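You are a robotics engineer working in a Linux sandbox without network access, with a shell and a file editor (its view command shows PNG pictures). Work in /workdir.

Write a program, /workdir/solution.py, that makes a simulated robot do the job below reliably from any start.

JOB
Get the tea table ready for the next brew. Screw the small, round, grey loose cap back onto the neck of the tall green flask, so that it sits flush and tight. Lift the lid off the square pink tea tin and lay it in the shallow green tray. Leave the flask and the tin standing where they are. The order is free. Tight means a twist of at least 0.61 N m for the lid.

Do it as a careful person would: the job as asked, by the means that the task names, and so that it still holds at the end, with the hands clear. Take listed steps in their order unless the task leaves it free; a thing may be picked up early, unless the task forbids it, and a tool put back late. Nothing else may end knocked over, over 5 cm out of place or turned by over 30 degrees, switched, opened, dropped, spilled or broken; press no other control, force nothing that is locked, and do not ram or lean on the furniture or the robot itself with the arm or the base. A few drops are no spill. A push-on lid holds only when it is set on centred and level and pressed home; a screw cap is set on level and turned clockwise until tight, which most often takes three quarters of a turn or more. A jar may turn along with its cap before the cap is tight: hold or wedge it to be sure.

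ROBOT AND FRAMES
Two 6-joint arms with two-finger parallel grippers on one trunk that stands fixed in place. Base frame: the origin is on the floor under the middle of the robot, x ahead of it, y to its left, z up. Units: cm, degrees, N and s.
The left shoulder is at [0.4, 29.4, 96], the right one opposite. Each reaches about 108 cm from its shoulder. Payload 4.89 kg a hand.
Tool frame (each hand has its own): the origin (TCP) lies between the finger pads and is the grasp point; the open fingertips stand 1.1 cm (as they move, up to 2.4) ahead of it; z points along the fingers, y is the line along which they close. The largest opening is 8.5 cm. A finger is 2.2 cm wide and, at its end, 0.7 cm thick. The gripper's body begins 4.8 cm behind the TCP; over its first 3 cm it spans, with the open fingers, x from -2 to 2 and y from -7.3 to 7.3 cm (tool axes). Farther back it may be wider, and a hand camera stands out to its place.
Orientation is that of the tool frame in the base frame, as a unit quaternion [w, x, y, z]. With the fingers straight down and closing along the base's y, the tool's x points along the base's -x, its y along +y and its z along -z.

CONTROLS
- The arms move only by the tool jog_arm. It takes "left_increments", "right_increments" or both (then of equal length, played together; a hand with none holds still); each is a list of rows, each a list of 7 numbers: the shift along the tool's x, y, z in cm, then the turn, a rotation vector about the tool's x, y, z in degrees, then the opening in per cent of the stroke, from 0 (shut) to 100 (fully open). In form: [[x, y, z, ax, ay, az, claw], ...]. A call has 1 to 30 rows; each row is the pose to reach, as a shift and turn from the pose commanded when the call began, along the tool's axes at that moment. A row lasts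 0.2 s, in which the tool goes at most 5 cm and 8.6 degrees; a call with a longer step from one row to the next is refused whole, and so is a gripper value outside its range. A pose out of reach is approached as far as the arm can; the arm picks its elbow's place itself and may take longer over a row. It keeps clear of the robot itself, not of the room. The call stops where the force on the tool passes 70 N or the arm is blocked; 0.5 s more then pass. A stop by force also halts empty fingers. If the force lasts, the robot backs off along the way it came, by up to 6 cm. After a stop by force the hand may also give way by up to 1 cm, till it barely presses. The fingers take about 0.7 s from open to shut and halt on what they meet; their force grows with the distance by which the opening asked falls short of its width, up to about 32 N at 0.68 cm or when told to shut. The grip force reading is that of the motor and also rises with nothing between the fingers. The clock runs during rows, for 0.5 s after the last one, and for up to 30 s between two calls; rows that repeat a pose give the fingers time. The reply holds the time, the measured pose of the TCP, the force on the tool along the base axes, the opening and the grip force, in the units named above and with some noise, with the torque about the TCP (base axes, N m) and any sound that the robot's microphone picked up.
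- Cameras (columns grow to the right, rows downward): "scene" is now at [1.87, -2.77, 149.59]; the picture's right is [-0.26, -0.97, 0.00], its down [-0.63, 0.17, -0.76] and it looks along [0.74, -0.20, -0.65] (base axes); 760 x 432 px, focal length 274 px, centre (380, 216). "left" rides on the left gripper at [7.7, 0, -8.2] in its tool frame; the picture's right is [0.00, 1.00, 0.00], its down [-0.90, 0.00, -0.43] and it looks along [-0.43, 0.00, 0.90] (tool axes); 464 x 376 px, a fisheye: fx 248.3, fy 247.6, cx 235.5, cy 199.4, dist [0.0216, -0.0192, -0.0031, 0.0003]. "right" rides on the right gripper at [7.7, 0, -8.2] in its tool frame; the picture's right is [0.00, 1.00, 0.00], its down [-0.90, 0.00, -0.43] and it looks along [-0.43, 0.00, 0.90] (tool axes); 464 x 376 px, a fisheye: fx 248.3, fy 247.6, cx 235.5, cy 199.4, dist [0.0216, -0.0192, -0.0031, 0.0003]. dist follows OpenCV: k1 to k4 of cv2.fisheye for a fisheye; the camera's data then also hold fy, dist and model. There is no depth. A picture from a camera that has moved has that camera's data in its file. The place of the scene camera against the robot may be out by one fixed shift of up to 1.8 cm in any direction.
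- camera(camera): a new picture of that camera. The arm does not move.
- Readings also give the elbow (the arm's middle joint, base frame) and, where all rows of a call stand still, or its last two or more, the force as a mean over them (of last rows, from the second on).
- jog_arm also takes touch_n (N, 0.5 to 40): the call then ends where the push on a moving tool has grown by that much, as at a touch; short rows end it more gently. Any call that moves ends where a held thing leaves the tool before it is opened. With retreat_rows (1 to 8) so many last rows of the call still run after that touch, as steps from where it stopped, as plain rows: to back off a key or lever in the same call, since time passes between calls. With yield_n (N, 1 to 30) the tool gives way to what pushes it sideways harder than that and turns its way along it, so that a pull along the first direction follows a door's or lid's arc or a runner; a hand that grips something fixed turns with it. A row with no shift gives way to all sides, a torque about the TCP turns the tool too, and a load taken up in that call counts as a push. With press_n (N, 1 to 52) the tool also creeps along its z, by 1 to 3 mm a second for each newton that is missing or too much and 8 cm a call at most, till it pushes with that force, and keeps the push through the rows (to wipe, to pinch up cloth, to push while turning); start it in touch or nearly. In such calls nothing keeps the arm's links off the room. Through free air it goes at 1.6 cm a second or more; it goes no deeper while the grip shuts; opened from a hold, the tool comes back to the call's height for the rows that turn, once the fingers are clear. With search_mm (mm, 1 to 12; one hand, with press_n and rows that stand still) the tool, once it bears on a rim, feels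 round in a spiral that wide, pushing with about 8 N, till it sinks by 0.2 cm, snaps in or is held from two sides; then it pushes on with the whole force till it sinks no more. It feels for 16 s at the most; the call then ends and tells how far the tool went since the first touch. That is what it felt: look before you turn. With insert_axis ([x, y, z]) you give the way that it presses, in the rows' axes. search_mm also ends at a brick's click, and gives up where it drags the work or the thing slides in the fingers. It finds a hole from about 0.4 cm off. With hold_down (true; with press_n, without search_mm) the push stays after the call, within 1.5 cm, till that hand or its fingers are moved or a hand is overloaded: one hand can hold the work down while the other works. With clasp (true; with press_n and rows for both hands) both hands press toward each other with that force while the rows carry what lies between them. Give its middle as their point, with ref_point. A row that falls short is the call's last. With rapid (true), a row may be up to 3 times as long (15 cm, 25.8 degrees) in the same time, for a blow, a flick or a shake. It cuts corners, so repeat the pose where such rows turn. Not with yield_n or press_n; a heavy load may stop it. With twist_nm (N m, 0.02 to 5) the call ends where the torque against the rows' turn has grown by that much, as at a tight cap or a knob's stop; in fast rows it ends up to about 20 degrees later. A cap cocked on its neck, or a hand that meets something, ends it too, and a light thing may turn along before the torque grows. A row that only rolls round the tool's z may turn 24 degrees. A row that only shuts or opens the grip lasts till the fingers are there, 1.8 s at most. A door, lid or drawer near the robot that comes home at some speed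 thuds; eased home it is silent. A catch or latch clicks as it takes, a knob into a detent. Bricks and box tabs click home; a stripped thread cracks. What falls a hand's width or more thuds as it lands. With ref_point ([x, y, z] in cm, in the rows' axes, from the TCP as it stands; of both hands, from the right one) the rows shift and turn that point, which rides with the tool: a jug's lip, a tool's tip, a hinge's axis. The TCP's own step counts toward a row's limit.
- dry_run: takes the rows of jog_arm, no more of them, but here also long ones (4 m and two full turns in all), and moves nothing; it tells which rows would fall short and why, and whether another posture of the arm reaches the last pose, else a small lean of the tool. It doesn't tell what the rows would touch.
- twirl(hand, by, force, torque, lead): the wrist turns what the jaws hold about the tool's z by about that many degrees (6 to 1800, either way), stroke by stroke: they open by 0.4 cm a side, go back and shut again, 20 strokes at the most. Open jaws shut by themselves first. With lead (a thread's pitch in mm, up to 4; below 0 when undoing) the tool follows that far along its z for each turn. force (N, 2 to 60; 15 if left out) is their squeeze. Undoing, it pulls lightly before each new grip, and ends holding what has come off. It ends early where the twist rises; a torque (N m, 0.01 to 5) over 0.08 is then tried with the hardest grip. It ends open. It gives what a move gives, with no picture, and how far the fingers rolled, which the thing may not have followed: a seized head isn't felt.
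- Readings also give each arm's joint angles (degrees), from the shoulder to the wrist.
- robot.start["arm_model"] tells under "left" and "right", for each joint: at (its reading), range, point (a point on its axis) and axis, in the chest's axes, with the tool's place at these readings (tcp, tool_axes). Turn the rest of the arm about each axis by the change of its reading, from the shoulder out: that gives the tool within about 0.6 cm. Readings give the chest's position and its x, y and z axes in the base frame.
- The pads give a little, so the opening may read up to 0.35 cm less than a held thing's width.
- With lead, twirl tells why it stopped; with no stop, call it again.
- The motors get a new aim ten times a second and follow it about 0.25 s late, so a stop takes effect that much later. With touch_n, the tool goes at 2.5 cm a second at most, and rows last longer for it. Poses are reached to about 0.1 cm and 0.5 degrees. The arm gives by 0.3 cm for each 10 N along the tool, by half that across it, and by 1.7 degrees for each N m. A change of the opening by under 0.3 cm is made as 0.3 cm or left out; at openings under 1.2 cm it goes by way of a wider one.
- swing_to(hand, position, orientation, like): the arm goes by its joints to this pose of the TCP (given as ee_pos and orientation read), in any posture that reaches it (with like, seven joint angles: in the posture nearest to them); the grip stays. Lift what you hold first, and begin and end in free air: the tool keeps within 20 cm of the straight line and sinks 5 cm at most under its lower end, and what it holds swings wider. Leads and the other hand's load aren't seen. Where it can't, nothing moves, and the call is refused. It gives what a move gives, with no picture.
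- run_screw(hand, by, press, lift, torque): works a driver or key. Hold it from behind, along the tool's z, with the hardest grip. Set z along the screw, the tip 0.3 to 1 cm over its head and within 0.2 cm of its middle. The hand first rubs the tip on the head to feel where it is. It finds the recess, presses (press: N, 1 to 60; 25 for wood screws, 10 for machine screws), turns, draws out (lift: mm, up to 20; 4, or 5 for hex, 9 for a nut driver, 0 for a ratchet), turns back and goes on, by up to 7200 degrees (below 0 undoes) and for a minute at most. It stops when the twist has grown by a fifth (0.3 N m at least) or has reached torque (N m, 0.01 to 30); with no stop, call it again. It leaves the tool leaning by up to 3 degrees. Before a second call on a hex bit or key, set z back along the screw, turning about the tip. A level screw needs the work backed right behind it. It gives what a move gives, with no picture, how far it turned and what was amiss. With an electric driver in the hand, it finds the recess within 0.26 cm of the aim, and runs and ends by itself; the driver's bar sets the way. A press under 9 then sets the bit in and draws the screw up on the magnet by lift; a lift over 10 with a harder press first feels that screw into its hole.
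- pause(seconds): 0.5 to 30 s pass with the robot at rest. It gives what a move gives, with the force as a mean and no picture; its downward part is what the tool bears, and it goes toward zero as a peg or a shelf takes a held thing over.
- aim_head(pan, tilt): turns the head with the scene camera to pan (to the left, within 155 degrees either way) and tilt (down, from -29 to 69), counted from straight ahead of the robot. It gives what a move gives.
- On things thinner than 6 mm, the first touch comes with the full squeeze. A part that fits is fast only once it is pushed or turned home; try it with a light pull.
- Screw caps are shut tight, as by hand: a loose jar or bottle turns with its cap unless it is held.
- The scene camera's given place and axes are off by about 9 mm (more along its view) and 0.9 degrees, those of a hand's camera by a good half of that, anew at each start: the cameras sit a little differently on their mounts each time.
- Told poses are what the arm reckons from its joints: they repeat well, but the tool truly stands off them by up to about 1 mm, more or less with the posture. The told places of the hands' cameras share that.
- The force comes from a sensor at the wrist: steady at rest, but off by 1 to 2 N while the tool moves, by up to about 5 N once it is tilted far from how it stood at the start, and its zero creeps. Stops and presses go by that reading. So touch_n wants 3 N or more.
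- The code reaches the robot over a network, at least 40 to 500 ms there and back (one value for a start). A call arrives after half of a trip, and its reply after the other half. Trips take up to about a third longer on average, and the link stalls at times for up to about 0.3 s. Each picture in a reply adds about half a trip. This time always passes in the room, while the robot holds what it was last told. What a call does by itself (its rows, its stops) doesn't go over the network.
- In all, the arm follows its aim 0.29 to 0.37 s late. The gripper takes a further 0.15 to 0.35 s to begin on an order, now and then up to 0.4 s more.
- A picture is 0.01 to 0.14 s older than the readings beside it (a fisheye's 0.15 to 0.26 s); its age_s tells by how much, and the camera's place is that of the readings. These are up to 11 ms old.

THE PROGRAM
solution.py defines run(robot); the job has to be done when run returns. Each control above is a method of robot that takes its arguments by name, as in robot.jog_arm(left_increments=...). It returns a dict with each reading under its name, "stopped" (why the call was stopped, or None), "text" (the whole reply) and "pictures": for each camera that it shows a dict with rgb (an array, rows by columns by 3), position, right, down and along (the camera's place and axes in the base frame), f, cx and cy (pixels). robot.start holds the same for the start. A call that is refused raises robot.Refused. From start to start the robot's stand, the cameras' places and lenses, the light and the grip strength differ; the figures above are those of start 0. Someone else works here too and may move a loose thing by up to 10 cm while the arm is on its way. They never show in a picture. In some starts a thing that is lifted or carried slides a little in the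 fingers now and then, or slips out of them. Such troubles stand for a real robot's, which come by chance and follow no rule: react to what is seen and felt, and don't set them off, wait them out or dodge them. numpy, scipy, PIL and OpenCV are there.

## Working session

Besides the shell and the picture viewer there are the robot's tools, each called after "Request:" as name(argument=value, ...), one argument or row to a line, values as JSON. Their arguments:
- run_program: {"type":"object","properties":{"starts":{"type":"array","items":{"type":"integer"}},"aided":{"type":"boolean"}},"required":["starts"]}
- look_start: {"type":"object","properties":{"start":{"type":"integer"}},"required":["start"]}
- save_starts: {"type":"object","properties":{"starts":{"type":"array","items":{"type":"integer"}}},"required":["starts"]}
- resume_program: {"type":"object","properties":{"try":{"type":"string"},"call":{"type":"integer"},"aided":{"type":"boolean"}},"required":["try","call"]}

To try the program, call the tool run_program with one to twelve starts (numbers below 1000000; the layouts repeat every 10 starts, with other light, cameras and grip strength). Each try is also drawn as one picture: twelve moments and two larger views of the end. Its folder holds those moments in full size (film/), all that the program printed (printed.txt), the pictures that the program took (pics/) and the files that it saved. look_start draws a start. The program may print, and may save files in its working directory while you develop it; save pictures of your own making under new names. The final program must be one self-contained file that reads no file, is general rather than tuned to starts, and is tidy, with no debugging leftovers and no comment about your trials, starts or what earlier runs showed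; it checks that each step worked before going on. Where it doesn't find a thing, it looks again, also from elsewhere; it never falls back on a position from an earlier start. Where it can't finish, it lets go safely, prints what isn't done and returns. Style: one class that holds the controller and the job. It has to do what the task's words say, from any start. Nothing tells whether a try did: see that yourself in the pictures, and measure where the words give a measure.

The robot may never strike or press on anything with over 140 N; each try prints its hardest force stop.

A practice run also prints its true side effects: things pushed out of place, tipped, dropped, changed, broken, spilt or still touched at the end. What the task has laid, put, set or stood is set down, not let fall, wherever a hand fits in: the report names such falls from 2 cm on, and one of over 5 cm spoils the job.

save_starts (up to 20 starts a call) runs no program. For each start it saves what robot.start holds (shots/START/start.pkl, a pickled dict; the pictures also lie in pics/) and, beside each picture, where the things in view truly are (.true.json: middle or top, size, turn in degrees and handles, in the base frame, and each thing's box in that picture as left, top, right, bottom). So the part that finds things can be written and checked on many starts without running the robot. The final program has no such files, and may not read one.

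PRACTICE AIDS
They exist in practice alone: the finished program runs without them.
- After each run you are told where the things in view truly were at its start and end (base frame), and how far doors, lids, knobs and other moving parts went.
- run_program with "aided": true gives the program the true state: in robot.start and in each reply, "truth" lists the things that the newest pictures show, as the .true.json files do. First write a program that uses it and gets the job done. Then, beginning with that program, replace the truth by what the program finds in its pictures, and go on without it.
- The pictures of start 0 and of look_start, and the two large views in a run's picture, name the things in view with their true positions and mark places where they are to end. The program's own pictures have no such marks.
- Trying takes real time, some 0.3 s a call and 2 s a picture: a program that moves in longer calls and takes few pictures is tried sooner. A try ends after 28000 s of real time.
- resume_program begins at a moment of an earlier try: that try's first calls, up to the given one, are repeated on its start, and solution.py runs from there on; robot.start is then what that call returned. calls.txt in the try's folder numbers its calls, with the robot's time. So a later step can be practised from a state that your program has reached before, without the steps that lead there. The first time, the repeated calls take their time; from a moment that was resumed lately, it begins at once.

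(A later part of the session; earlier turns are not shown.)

View /workdir/m.png

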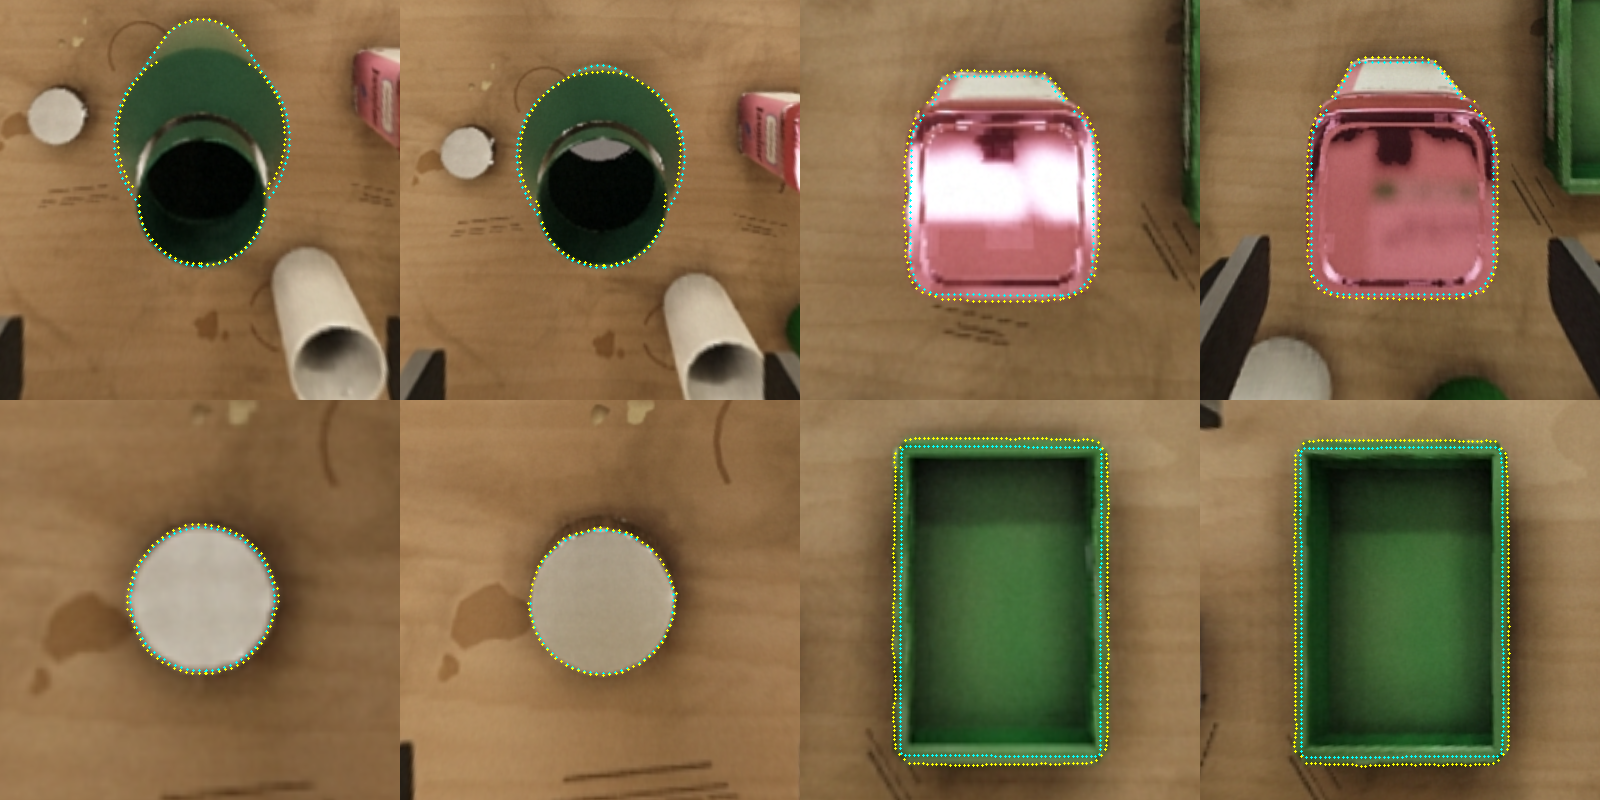

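```bash
cd /workdir; ls; ls dev runs; cat dev/base.py; cat dev/vis.py
```

```text
dev
m.png
m_a.png
m_b.png
m_c.png
pics
runs
shots
solution.py
start0
summ.py
z1.png
z2.png
dev:
base.py
cal.pkl
cam.py
col.py
e1.py
e10.py
e2.py
e3.py
e4.py
e5.py
e6.py
e7.py
e8.py
e9.py
kin.py
mont.py
showlog.py
t_cal.py
t_fit.py
vis.py

runs:
002_start0
003_start0
004_start0
005_start0
006_start0
007_start0
008_start0
009_start0
010_start0
011_start1
011_start13
011_start2
011_start3
011_start4
011_start5
011_start6
011_start7
011_start8
011_start9
import numpy as np, cv2, pickle, time
from scipy.spatial.transform import Rotation as Ro
np.set_printoptions(precision=2,suppress=True,linewidth=170)
def frame(az=0,pitch=90,roll=0):
    return (Ro.from_euler('z',az,degrees=True)*Ro.from_euler('y',pitch-90,degrees=True)*Ro.from_quat([0,1,0,0])*Ro.from_euler('z',roll,degrees=True)).as_matrix()
class B:
    def __init__(s,robot):
        s.r=robot; s.last=robot.start; s.n=0
        s.claw={h:min(100,robot.start[h+'_gripper_width']/8.5*100) for h in('left','right')}
    def pose(s,h):
        w,x,y,z=s.last[h+'_orientation']
        return np.array(s.last[h+'_ee_pos'],float),Ro.from_quat([x,y,z,w]).as_matrix()
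    def call(s,name,full=False,**k):
        r=getattr(s.r,name)(**k); s.n+=1
        if 'left_ee_pos' in r: s.last=r
        print(f'--{s.n} {name}',{a:b for a,b in k.items() if 'incr' not in a},'t',r.get('time_s'),'stopped',r.get('stopped'),'pics',list(r.get('pictures',{})))
        if full: print(r['text']); print([k for k in r])
        else:
            for h in('left','right'):
                if (h+'_increments' in k or k.get('hand')==h) and h+'_ee_pos' in r:
                    print('    ',h,r[h+'_ee_pos'],r[h+'_orientation'],'F',r[h+'_force'],'T',r[h+'_torque'],'w',r[h+'_gripper_width'],'g',r[h+'_grip_force'])
            for l in r['text'].split('\n'):
                if not l.startswith(('left_','right_','time_s','chest','head pan','left joints','right joints','taken')): print('     |',l)
        return r
    def move(s,step=3.5,full=False,hold=0,**k):
        tg={h:k.pop(h) for h in('left','right') if h in k}; n=1; D={}
        for h,t in tg.items():
            p0,R0=s.pose(h); p,R=t[0],t[1]
            p=p0 if p is None else np.array(p,float); R=R0 if R is None else R
            if len(t)>2: s.claw[h]=t[2]
            d=R0.T@(p-p0); rv=np.degrees(Ro.from_matrix(R0.T@R).as_rotvec()); D[h]=np.r_[d,rv]
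            n=max(n,int(np.ceil(np.linalg.norm(d)/step)),int(np.ceil(np.linalg.norm(rv)/7)))
        n=min(n,30-hold)
        rows={h+'_increments':[[*map(float,D[h]*min(1,(i+1)/n)),float(s.claw[h])] for i in range(n+hold)] for h in D}
        return s.call('jog_arm',full=full,**rows,**k)
    def grip(s,h,c,**k):
        s.claw[h]=c
        return s.call('jog_arm',**{h+'_increments':[[0,0,0,0,0,0,c]]*2},**k)
    def pic(s,c,name=None):
        r=s.call('camera',camera=c); p=r['pictures'][c]
        if name: pickle.dump({'pic':p,'read':{k:v for k,v in s.last.items() if k!='pictures'}},open(name+'.pkl','wb'))
        return p
import itertools
import cv2, numpy as np
from scipy.optimize import least_squares
from scipy.spatial.transform import Rotation

WOOD = (0.22, -0.31)

class Vis:
    def __init__(self):
        self.mount = {c: np.zeros(6) for c in ('left', 'right', 'scene')}
        self.table = None

    def make_view(self, camera, pic):
        view = dict(pic, camera=camera)
        rgb = cv2.GaussianBlur(pic['rgb'].astype(np.float32), (0, 0), 0.7)
        logs = np.log(rgb + 4)
        tint = np.dstack([logs[..., 0] - logs[..., 1], logs[..., 2] - logs[..., 1]])
        wood = np.array(WOOD)
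        for tolerance in (0.15, 0.08):
            like = (np.linalg.norm(tint - wood, axis=2) < tolerance) & (rgb[..., 1] > 50) & (tint[..., 0] > 0.14)
            if like.sum() > 500:
                wood = np.median(tint[like], axis=0)
        view['red'], view['blue'] = (tint - wood).astype(np.float32).transpose(2, 0, 1).copy()
        view['light'] = np.log(rgb.mean(axis=2) + 4)
        view['dark'] = (rgb.max(axis=2) < 55) 
        return view

    def placed(self, view, mount=None):
        mount = self.mount[view['camera']] if mount is None else mount
        axes = np.array([view['right'], view['down'], view['along']]).T
        return view['position'] + axes @ mount[:3], axes @ Rotation.from_rotvec(mount[3:], degrees=True).as_matrix()

    def sample(self, view, image, points, outside=np.nan):
        eye, axes = self.placed(view)
        x, y, z = np.moveaxis((points - eye) @ axes, -1, 0)
        if view.get('model') == 'fisheye':
            radius = np.hypot(x, y) + 1e-9
            angle = np.arctan2(radius, z)
            scale = angle * np.polyval([*view['dist'][::-1], 1], angle ** 2) / radius
            scale[angle > 1.0] = 1e3
        else:
            scale = 1 / np.maximum(z, 1e-3)
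        u = view['cx'] + view['f'] * x * scale
        v = view['cy'] + view.get('fy', view['f']) * y * scale
        return cv2.remap(image, u.astype(np.float32), v.astype(np.float32), cv2.INTER_LINEAR, borderValue=outside)

    @staticmethod
    def grid(centre, half, step, z):
        ticks = np.arange(-half, half + step / 2, step)
        x, y = np.meshgrid(centre[0] + ticks, centre[1] + ticks, indexing='ij')
        return np.dstack([x, y, np.full_like(x, z)])

    def grain(self, view, points):
        wood = ((np.abs(view['red']) < 0.13) & (np.abs(view['blue'] + 0.08) < 0.17) & ~view['dark']).astype(np.float32)
        mask = self.sample(view, wood, points, 0) > 0.99
        light = self.sample(view, view['light'], points, 0)
        weight = mask.astype(np.float32)
        fine, broad = (cv2.GaussianBlur(light * weight, (0, 0), s) / (cv2.GaussianBlur(weight, (0, 0), s) + 1e-4) for s in (1.0, 4.0))
        return (fine - broad) * weight, mask

    def table_height(self, views, centre):
        heights = np.arange(60., 100., 1.)
        scores = []
        for z in heights:
            maps = [self.grain(v, self.grid(centre, 40, 0.6, z)) for v in views]
            score = 0
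            for (a, ma), (b, mb) in itertools.combinations(maps, 2):
                both = ma & mb
                a, b = np.clip(a[both], -.03, .03), np.clip(b[both], -.03, .03)
                score += a @ b / (np.sqrt((a @ a) * (b @ b)) + 0.05)
            scores.append(score)
        self.scores = np.array(scores)
        return heights[np.argmax(scores)]

    def calibrate(self, views, centre):
        camera, step, half = views[0]['camera'], 0.2, 9
        table = self.table
        for reach in (10, 3):
            points = self.grid(centre, 42, step, table)
            maps = [self.grain(v, points) for v in views]
            margin = half + reach
            inner = [cv2.erode(m.astype(np.uint8), np.ones((2 * half + 3,) * 2), borderValue=0) for _, m in maps]
            pairs = []
            for i, j in itertools.combinations(range(len(views)), 2):
                both = inner[i] & inner[j]
                both[:margin] = both[-margin:] = both[:, :margin] = both[:, -margin:] = 0
                corners = cv2.goodFeaturesToTrack(maps[i][0], 70, 0.002, 10, mask=both, blockSize=11)
                here, there = [], []
                for c, r in ([] if corners is None else corners[:, 0].astype(int)):
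                    fit = cv2.matchTemplate(maps[j][0][r - margin:r + margin + 1, c - margin:c + margin + 1],
                                            maps[i][0][r - half:r + half + 1, c - half:c + half + 1], cv2.TM_CCOEFF_NORMED)
                    a, b = np.unravel_index(fit.argmax(), fit.shape)
                    if fit[a, b] > 0.7 and 0 < min(a, b) and max(a, b) < 2 * reach:
                        near = fit[a - 1:a + 2, b - 1:b + 2].astype(float)
                        slope = np.array([near[2, 1] - near[0, 1], near[1, 2] - near[1, 0]]) / 2
                        cross = (near[2, 2] + near[0, 0] - near[0, 2] - near[2, 0]) / 4
                        bend = np.array([[near[0, 1] + near[2, 1] - 2 * near[1, 1], cross], [cross, near[1, 0] + near[1, 2] - 2 * near[1, 1]]])
                        if np.linalg.eigvalsh(-bend)[0] > 0.02:
                            shift = (np.array([a, b]) - reach - np.linalg.solve(bend, slope)) * step
                            here.append(points[r, c]); there.append(points[r, c] + [*shift, 0])
                if here:
                    pairs.append([(k, (np.array(p) - self.placed(views[k])[0]) @ self.placed(views[k])[1]) for k, p in ((i, here), (j, there))])

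            def gaps(x):
                places = [self.placed(v, x[:6]) for v in views]
                out = [x[:6] * 0.1]
                for pair in pairs:
                    hits = []
                    for k, rays in pair:
                        eye, axes = places[k]
                        rays = rays @ axes.T
                        hits.append(eye[:2] + rays[:, :2] * (x[6] - eye[2]) / rays[:, 2:])
                    out.append((hits[0] - hits[1]).ravel())
                return np.concatenate(out)
            x = np.r_[self.mount[camera], table]
            for scale in (0.4, 0.1):
                result = least_squares(gaps, x, loss='cauchy', f_scale=scale); x = result.x
            self.mount[camera], table = x[:6], x[6]
        r = np.abs(result.fun[6:])
        return table, len(r) // 2, np.median(r), (r < 0.15).mean()

    # Cross-sections: height over the table, half length, half width, corner radius.
    SHAPES = {
        'flask': [[(0, 5, 5, 5), (19.4, 5, 5, 5), (20.4, 4.65, 4.65, 4.65), (24, 2.55, 2.55, 2.55)], [(24, 2.55, 2.55, 2.55), (25.8, 2.55, 2.55, 2.55)]],
        'cap': [[(1.8, 2.87, 2.87, 2.87)]],
        'tin': [[(0, 3.5, 3.5, 1.1), (9.8, 3.5, 3.5, 1.1)], [(9.8, 3.65, 3.65, 1.3), (11.5, 3.65, 3.65, 1.3)]],
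        'lid': [[(0, 3.65, 3.65, 1.3), (1.7, 3.65, 3.65, 1.3)]],
        'tray': [[(0, 8.3, 5.3, 0.3), (3, 8.5, 5.5, 0.3)]],
    }

    @staticmethod
    def likeness(name, view):
        red, blue = view['red'], view['blue']
        if name == 'flask':
            like = np.minimum((-red - 0.33) / 0.15, (blue + 0.2) / 0.1)
        elif name == 'tray':
            like = np.minimum((-red - 0.28) / 0.15, (-blue - 0.05) / 0.12)
        elif name == 'cap':
            like = np.minimum((blue - red - 0.07) / 0.12, (0.26 - np.abs(red + blue)) / 0.1) * ~view['dark']
        else:
            like = (red + blue - 0.1) / 0.17
        return np.clip(like, 0, 1).astype(np.float32)

    @staticmethod
    def contrast(name, view):
        red, blue = view['red'], view['blue']
        if name in ('flask', 'tray'):
            return np.clip(-red / 0.55, -0.3, 1.2)
        if name == 'cap':
            return np.clip((blue - red) / 0.35, -0.3, 1.3)
        return np.clip(blue / 0.3, -0.3, 1.2)

    def search(self, name, views, centre, half, lift=0.0):
        step = 0.5
        sections = [s for part in self.SHAPES[name] for s in part]
        sections = sections if name == 'flask' else sections[-1:]
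        turns = {'tray': range(0, 180, 10), 'lid': range(0, 90, 10), 'tin': range(0, 90, 10)}.get(name, [0])
        maps = []
        for z, *_ in sections:
            points = self.grid(centre, half + 10, step, self.table + lift + z)
            maps.append(np.mean([self.sample(v, self.likeness(name, v), points, 0) for v in views], axis=0))
        offsets = self.grid((0, 0), 12, step, 0)
        best = (-1, None)
        for yaw in turns:
            local = np.abs(offsets @ Rotation.from_euler('z', yaw, degrees=True).as_matrix())
            score = 0
            for (_, length, width, corner), seen in zip(sections, maps):
                out = np.linalg.norm(np.maximum(local[..., :2] - [length - corner, width - corner], 0), axis=2) - corner
                inside, around = out < 0, (out > 0.4) & (out < 1.9)
                score = score + cv2.filter2D(seen, -1, inside / inside.sum() - around / around.sum(), borderType=cv2.BORDER_CONSTANT)
            score = score[20:-20, 20:-20] / len(sections)
            at = np.unravel_index(score.argmax(), score.shape)
            if score[at] > best[0]:
                best = (score[at], np.r_[points[20:-20, 20:-20][at][:2], yaw])
        return best[1], best[0]

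    def fit(self, name, view, guess, lift=0.0):
        parts = [np.array(p, float) for p in self.SHAPES[name]]
        eye = self.placed(view)[0]
        top = self.table + lift + parts[-1][-1, 0]
        image = self.contrast(name, view).astype(np.float32)
        angles = np.radians(np.arange(0, 360, 7.5) + 3.75)
        ring = np.c_[np.cos(angles), np.sin(angles)]

        def outlines(pose):
            turn = Rotation.from_euler('z', pose[2], degrees=True).as_matrix()[:2, :2]
            return [np.vstack([eye[:2] + (pose[:2] + (np.sign(ring) * [a - r, b - r] + ring * r) @ turn.T - eye[:2])
                               * (top - eye[2]) / (self.table + lift + z - eye[2]) for z, a, b, r in part]) for part in parts]

        pose = np.r_[guess, 0.]
        for reach in (1.0, 0.6, 0.35, 0.35):
            shapes = outlines(pose)
            orders = [cv2.convexHull(s.astype(np.float32), returnPoints=False)[:, 0] for s in shapes]
            first, second, share, start = [], [], [], 0
            for k, (shape, order) in enumerate(zip(shapes, orders)):
                loop = np.r_[order, order[0]]
                run = np.r_[0, np.cumsum(np.linalg.norm(np.diff(shape[loop], axis=0), axis=1))]
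                for d in np.arange(0.01, run[-1], 0.25):
                    i = np.searchsorted(run, d) - 1
                    t = (d - run[i]) / (run[i + 1] - run[i])
                    spot = shape[loop[i]] * (1 - t) + shape[loop[i + 1]] * t
                    if not any(cv2.pointPolygonTest(shapes[m][orders[m]].astype(np.float32), tuple(spot), True) > -0.05 for m in range(len(shapes)) if m != k):
                        first.append(start + loop[i]); second.append(start + loop[i + 1]); share.append([t])
                start += len(shape)
            share = np.array(share)

            def spots(pose):
                every = np.vstack(outlines(pose))
                return every[first] * (1 - share) + every[second] * share
            every = np.vstack(shapes)
            along = every[second] - every[first]
            normal = along[:, ::-1] * [1, -1] / np.linalg.norm(along, axis=1, keepdims=True)
            base = spots(pose)
            pixel = (eye[2] - top) / view['f']
            ticks = np.arange(-reach - 4 * pixel, reach + 4 * pixel, pixel / 2) + pose[3]
            flat = base[:, None] + normal[:, None] * ticks[:, None]
            profile = self.sample(view, image, np.dstack([flat, np.full(flat.shape[:2], top)]))
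            drop = np.nan_to_num(cv2.filter2D(profile, -1, np.array([[1, 2, 3, 3, 2, 0, -2, -3, -3, -2, -1]]) / 11.))[:, 5:-5]
            peak = np.clip(drop.argmax(axis=1), 1, drop.shape[1] - 2)
            rows = np.arange(len(drop))
            before, at, after = (drop[rows, peak + d] for d in (-1, 0, 1))
            good = (at > 0.15) & (at >= before) & (at >= after)
            if good.sum() < 12:
                return np.array(guess, float), 0.0
            found = ticks[5:-5][peak] + pixel / 4 * (before - after) / (before + after - 2 * at - 1e-6)

            def misses(p):
                return np.r_[(found - p[3] - np.sum((spots(p) - base) * normal, axis=1))[good], p[3] * 2, (p[2] - guess[2]) * 0.002]
            pose = least_squares(misses, pose, loss='cauchy', f_scale=max(reach / 5, pixel * 0.7)).x
        miss = misses(pose)[:-2]
        self.dbg = (base, normal, found, good, top, pose[3], miss)
        return pose[:3], float(np.sum(np.abs(miss + pose[3] / 2) < 0.08 + 1.2 * pixel) / len(good))
```

```bash
cd /workdir; cat dev/kin.py; echo ------; cat dev/e9.py 2>/dev/null | head -150; echo ------; cat dev/e10.py | head -150
```

```text
import pickle, numpy as np
from scipy.spatial.transform import Rotation as Ro
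from scipy.optimize import least_squares
st=pickle.load(open('/workdir/shots/0/start.pkl','rb'))
M=st['arm_model']; CH=np.array([0,0,96.])
def fk(h,q,pts=False):
    m=M[h]; R=np.eye(3); t=np.zeros(3); P=[]
    for i in range(7):
        a=np.array(m['axis'][i]); p=np.array(m['point'][i])
        P.append(R@p+t+CH)
        if not a.any(): continue
        Ri=Ro.from_rotvec(a/np.linalg.norm(a)*np.radians(q[i]-m['at'][i])).as_matrix()
        t=R@(p-Ri@p)+t; R=R@Ri
    T=R@np.array(m['tcp'])+t+CH; A=R@np.array(m['tool_axes']).T
    return (T,A,P) if pts else (T,A)
def ik(h,p,R,q0):
    m=M[h]; idx=[0,1,3,4,5,6]
    lo=np.array([m['range'][i][0] for i in idx]); hi=np.array([m['range'][i][1] for i in idx])
    def f(x):
        q=np.zeros(7); q[idx]=x; T,A=fk(h,q)
        return np.r_[T-p, 30*Ro.from_matrix(A@R.T).as_rotvec()]
    r=least_squares(f,np.clip(np.array(q0)[idx],lo+1e-3,hi-1e-3),bounds=(lo,hi))
    q=np.zeros(7); q[idx]=r.x
    return q,np.linalg.norm(r.fun)
def frame(az,pitch,roll=0):
    """fingers point at azimuth az, pitch below the level; roll 0 = camera under/behind"""
    return (Ro.from_euler('z',az,degrees=True)*Ro.from_euler('y',pitch-90,degrees=True)*Ro.from_quat([0,1,0,0])*Ro.from_euler('z',roll,degrees=True)).as_matrix()
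def path(h,p,R,q0=None,n=12):
    q=np.array(M[h]['at']) if q0 is None else q0
    p0,R0=fk(h,q); rv=Ro.from_matrix(R0.T@R).as_rotvec(); worst=0
    for s in np.linspace(0,1,n+1)[1:]:
        q,e=ik(h,p0+(p-p0)*s,R0@Ro.from_rotvec(rv*s).as_matrix(),q); worst=max(worst,e)
    return q,worst
if __name__=='__main__':
    np.set_printoptions(precision=1,suppress=True,linewidth=170)
    print(frame(0,90),frame(0,0))
    for az in (0,-20,-40,-60,-80):
      for pitch in (0,20):
        q,e=path('left',np.array([75,-15,102.]),frame(az,pitch))
        print('L flask',az,pitch,q,round(e,2),[x for x in fk('left',q,True)[2][3:]])
    for az in (0,20,40):
      for pitch in (20,40):
        q,e=path('right',np.array([77,5,85.]),frame(az,pitch))
        print('R tin',az,pitch,q,round(e,2),[x for x in fk('right',q,True)[2][3:]])
    for p in ([75,-15,105],[80,-30,81],[85,-15,115],[90,-30,81]):
        q,e=path('right',np.array(p,float),frame(0,90)); print('R',p,q,round(e,2),[x for x in fk('right',q,True)[2][3:]])
    for p in ([77,5,91],[73,22,81],[87,-5,100],[87,5,110]):
        q,e=path('left',np.array(p,float),frame(0,90)); print('L',p,q,round(e,2),[x for x in fk('left',q,True)[2][3:]])
------
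def tr(b,c='left'):
    t=b.call('camera',camera=c)['truth']; r=b.last
    print('    L',r['left_ee_pos'],r['left_force'],r['left_torque'],r['left_gripper_width'],'R',r['right_ee_pos'],r['right_force'],r['right_gripper_width'],'TRUE',[(x['centre'],x['yaw'],x['tilt']) for x in t if x.get('size',[0])[0] in (8.2,7.4)])
def run(robot):
    b=B(robot)
    F=np.array([75,-15.]);T=np.array([77,5.]);C=np.array([80,-30.]); Y=np.array([73,22.])
    R=frame(0,33); a=np.array([1.,0,0]); G=np.r_[T,85.7]-a*1.8
    b.move(left=([*T,100],frame()),right=(G-a*18+[0,0,14],R))
    for d in (0.35,-0.25,0.15,0.0):
        b.move(left=([T[0],T[1]+d,93.6],frame()))
        r=b.move(left=([T[0],T[1]+d,91.4],frame()),touch_n=4,step=.3)
        if r['stopped']: b.call('jog_arm',left_increments=[[0,0,0,0,0,0,100]]*4,press_n=6)
        tr(b)
        if d: b.call('jog_arm',left_increments=[[0,0,-2,0,0,0,100]])
    b.grip('left',0); tr(b)
    b.move(right=(G-a*9,R))
    b.move(right=(G,R),touch_n=6); tr(b,'right')
    b.grip('right',0); tr(b,'right')
    for i in range(10):
        b.call('jog_arm',left_increments=[[0,0,-0.3,0,0,0,0]]*2); tr(b)
    b.move(left=([*T,100],frame())); tr(b)
    b.grip('right',100)
    b.move(left=([*Y,90],frame(-90)),right=(G-a*9,R)); tr(b,'right'); tr(b)
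    b.move(left=([*Y,83.5],frame(-90))); tr(b)
    b.move(left=([*Y,81],frame(-90)),touch_n=4,step=.3); tr(b)
    b.grip('left',100); tr(b)
    b.move(left=([*Y,100],frame(-90))); tr(b)
------
def run(robot):
    b=B(robot); log=[]
    def shot(c,tag):
        r=b.call('camera',camera=c); log.append(dict(cam=c,tag=tag,pic=r['pictures'][c],truth=r['truth'],pose=b.pose(c) if c!='scene' else None)); return r['truth']
    th=robot.start['truth']
    F=np.array([t for t in th if t['name']=='tea flask'][0]['centre'][:2]); T=F+[2,20]; C=F+[5,-15]; Y=F+[-2,37]
    for k,(x,y,z,az,p) in enumerate([(55,22,120,0,90),(66,24,116,-60,90),(66,24,116,70,90),(66,24,117,0,110),(52,22,118,0,65)]):
        b.move(left=([x,y,z],frame(az,p)),right=([x,-y,z],frame(-az,p)),hold=1)
        shot('left',f'cal{k}'); shot('right',f'cal{k}')
    b.call('aim_head',pan=0,tilt=40); shot('scene','scene')
    b.move(left=([*Y,108],frame()),right=([*F,113],frame()),hold=1)
    shot('left','tray'); shot('right','flask')
    b.move(left=([*Y,98],frame(-90)),right=([F[0]+3,F[1],111],frame()),hold=1)
    shot('left','tray2'); shot('right','flask2')
    b.move(left=([*T,104],frame()),right=([*C,112],frame()),hold=1)
    shot('left','tin'); shot('right','cap')
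    b.move(left=([*T,95.5],frame()),right=([*C,90],frame()),hold=1)
    shot('left','tin2'); shot('right','cap2')
    pickle.dump(log,open('log.pkl','wb'))
```

```bash
cd /workdir; cat dev/e8.py; echo ------; cat dev/e7.py; echo -----; cat dev/t_fit.py; cat dev/mont.py; cat dev/showlog.py; ls runs/010_start0 runs/010_start0/film; nproc; free -g
```

```text
def tr(b,names=('lid','tea flask')):
    t=b.call('camera',camera='right')['truth']; r=b.last
    print('    L',r['left_ee_pos'],r['left_force'],r['left_torque'][2],r['left_gripper_width'],r['left_grip_force'],'R',r['right_ee_pos'][2],r['right_force'],r['right_torque'][2],r['right_joint angles'][-1],'TRUE',[(x['yaw'],x['foot_top_z'][1]) for x in t if x['name'] in names and x['size'][0]!=8.2])
def run(robot):
    b=B(robot)
    b.call('jog_arm',left_increments=[[0.6,0,0,0,0,0,80]]*2); tr(b)
    b.grip('left',0); tr(b)
    b.call('jog_arm',left_increments=[[0.5,0,0,0,0,0,0]]*2); tr(b)
    for i,t in enumerate([5]*18):
        n=int(np.ceil(t/8))
        r=b.call('jog_arm',right_increments=[[0,0,0,0,0,t*(k+1)/n,0] for k in range(n)],press_n=15)
        tr(b)
        if r['stopped']: break
------
def tr(b,names=('lid','tea flask')):
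    t=b.call('camera',camera='right')['truth']; r=b.last
    print('    L',r['left_ee_pos'],r['left_force'],r['left_torque'],r['left_gripper_width'],r['left_grip_force'],r['right_joint angles'][-1])
    print('   TRUE',[(x['centre'],x['yaw'],x['tilt'],x['foot_top_z']) for x in t if x['name'] in names and x['size'][0]!=8.2])
def run(robot):
    b=B(robot)
    F=np.array([75,-15.]);T=np.array([77,5.]);C=np.array([80,-30.]); Y=np.array([73,22.])
    R=frame(-30,0); a=R[:,2]
    b.move(left=(np.r_[F,112]-a*18,R),right=([*C,112],frame()))
    b.move(left=(np.r_[F,102.5]-a*8,R),right=([*C,86],frame(),85))
    b.move(right=([*C,82.5],frame()),touch_n=5)
    b.grip('right',0)
    b.move(right=([*C,111],frame()))
    b.move(left=(np.r_[F,102.0],R),touch_n=4)
    b.grip('left',80); tr(b)
    for k in range(2):
        b.call('jog_arm',left_increments=[[0.3,0,0,0,0,0,80]]*2); tr(b)
    Q=frame(0,90,-170)
    b.move(right=([*F,110],Q))
    b.move(right=([F[0]+.3,F[1]-.2,108.7],Q))
    b.call('jog_arm',right_increments=[[0,0,0,0,0,0,0]]*3,press_n=6); tr(b)
    b.call('jog_arm',right_increments=[[0,0,0,0,0,0,0]]*3,press_n=8,search_mm=6); tr(b)
    for i,t in enumerate([112,112,12]+[4]*14):
        n=int(np.ceil(t/8))
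        r=b.call('jog_arm',right_increments=[[0,0,0,0,0,t*(k+1)/n,0] for k in range(n)],press_n=8)
        tr(b)
        if r['stopped']: break
-----
import sys,pickle,time; sys.path.insert(0,'dev')
from vis import *
np.set_printoptions(precision=2,suppress=True,linewidth=200,floatmode='fixed',sign=' ')
cal=pickle.load(open('dev/cal.pkl','rb')); res={}; ims=[]
for s in (1,2,3,4,5,6,7,8,9,13):
    log=pickle.load(open(f'runs/011_start{s}/log.pkl','rb')); V=Vis()
    for c in('left','right'): V.mount[c]=cal[s,c][0]
    L={(e['cam'][0]+e['tag']):V.make_view(e['cam'],e['pic']) for e in log}
    F=np.array([t for t in log[-1]['truth'] if t['name']=='tea flask'][0]['centre'][:2]); P=dict(flask=F,tin=F+[2,20],cap=F+[5,-15],tray=F+[-2,37])
    V.table=(cal[s,'left'][1]+cal[s,'right'][1])/2
    for n in P:
        t=time.time(); c='r' if n in('flask','cap') else 'l'
        g,sc=V.search(n,[v for k,v in L.items() if k.startswith(c+'cal')],(75,0),50)
        res.setdefault((n,'survey'),[]).append([*(g[:2]-P[n]),g[2],sc,time.time()-t])
        V.table=cal[s,'right' if c=='r' else 'left'][1]
        for k in (c+n,c+n+'2',c+'cal4'):
            t=time.time(); g,sc=V.search(n,[L[k]],P[n]+[3,4],14); p,q=V.fit(n,L[k],g)
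            res.setdefault((n,k),[]).append([*(p[:2]-P[n]),(p[2]+45)%90-45,sc,q,V.dbg[5],time.time()-t])
            if s in(13,9) and 'cal' not in k:
                base,normal,found,good,top,_,miss=V.dbg; h=11 if n=='tray' else 8; st=h/200
                im=V.sample(L[k],L[k]['rgb'],V.grid(P[n],h,st,top),0)[:400,:400].copy()
                for b,nn,f,gg in zip(base,normal,found,good):
                    u=((b-P[n]+h)/st)[::-1]; cv2.circle(im,tuple(np.round(u).astype(int).tolist()),1,(0,255,255),-1)
                    if gg: u=((b+nn*f-P[n]+h)/st)[::-1]; cv2.circle(im,tuple(np.round(u).astype(int).tolist()),1,(255,255,0),-1)
                ims.append(im)
for k,v in res.items():
    v=np.array(v); print(k,'mean',v.mean(0),'\n      sd',v.std(0),'min',v.min(0)[3:5])
cv2.imwrite('m.png',np.vstack([np.hstack(ims[i:i+4]) for i in range(0,8,4)])[...,::-1])
import sys, numpy as np, cv2
# mont.py out cols scale files...
out,cols,sc=sys.argv[1],int(sys.argv[2]),float(sys.argv[3])
ims=[]
for f in sys.argv[4:]:
    a=cv2.imread(f); a=cv2.resize(a,None,fx=sc,fy=sc,interpolation=cv2.INTER_CUBIC if sc>1 else cv2.INTER_AREA)
    cv2.putText(a,'/'.join(f.split('/')[-3:]).replace('/pics','')[-30:],(4,14),0,0.45,(0,255,255),1); ims.append(a)
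H=max(a.shape[0] for a in ims); W=max(a.shape[1] for a in ims)
rows=(len(ims)+cols-1)//cols; o=np.zeros((rows*H,cols*W,3),np.uint8)
for i,a in enumerate(ims): o[i//cols*H:i//cols*H+a.shape[0],i%cols*W:i%cols*W+a.shape[1]]=a
cv2.imwrite(out,o)
import sys,pickle,numpy as np,cv2
ims=[]
for s in sys.argv[2:]:
    log=pickle.load(open(f'runs/011_start{s}/log.pkl','rb'))
    for e in log:
        if e['cam'][0]+e['tag'] in sys.argv[1].split(','):
            a=e['pic']['rgb'][...,::-1].copy(); cv2.putText(a,f"{s} {e['cam']} {e['tag']}",(80,14),0,.5,(0,255,255),1); ims.append(cv2.resize(a,None,fx=.75,fy=.75,interpolation=cv2.INTER_AREA))
c=5
while len(ims)%c: ims.append(ims[0]*0)
cv2.imwrite('m.png',np.vstack([np.hstack(ims[i:i+c]) for i in range(0,len(ims),c)]))
runs/010_start0:
calls.txt
film
film.png
pics
printed.txt
solution.py

runs/010_start0/film:
00_0s.png
01_7s.png
02_12s.png
03_18s.png
04_24s.png
05_30s.png
06_30s.png
07_36s.png
08_42s.png
09_47s.png
10_53s.png
11_57s.png
2
               total        used        free      shared  buff/cache   available
Mem:               3           0           3           0           0           3
Swap:              0           0           0
```

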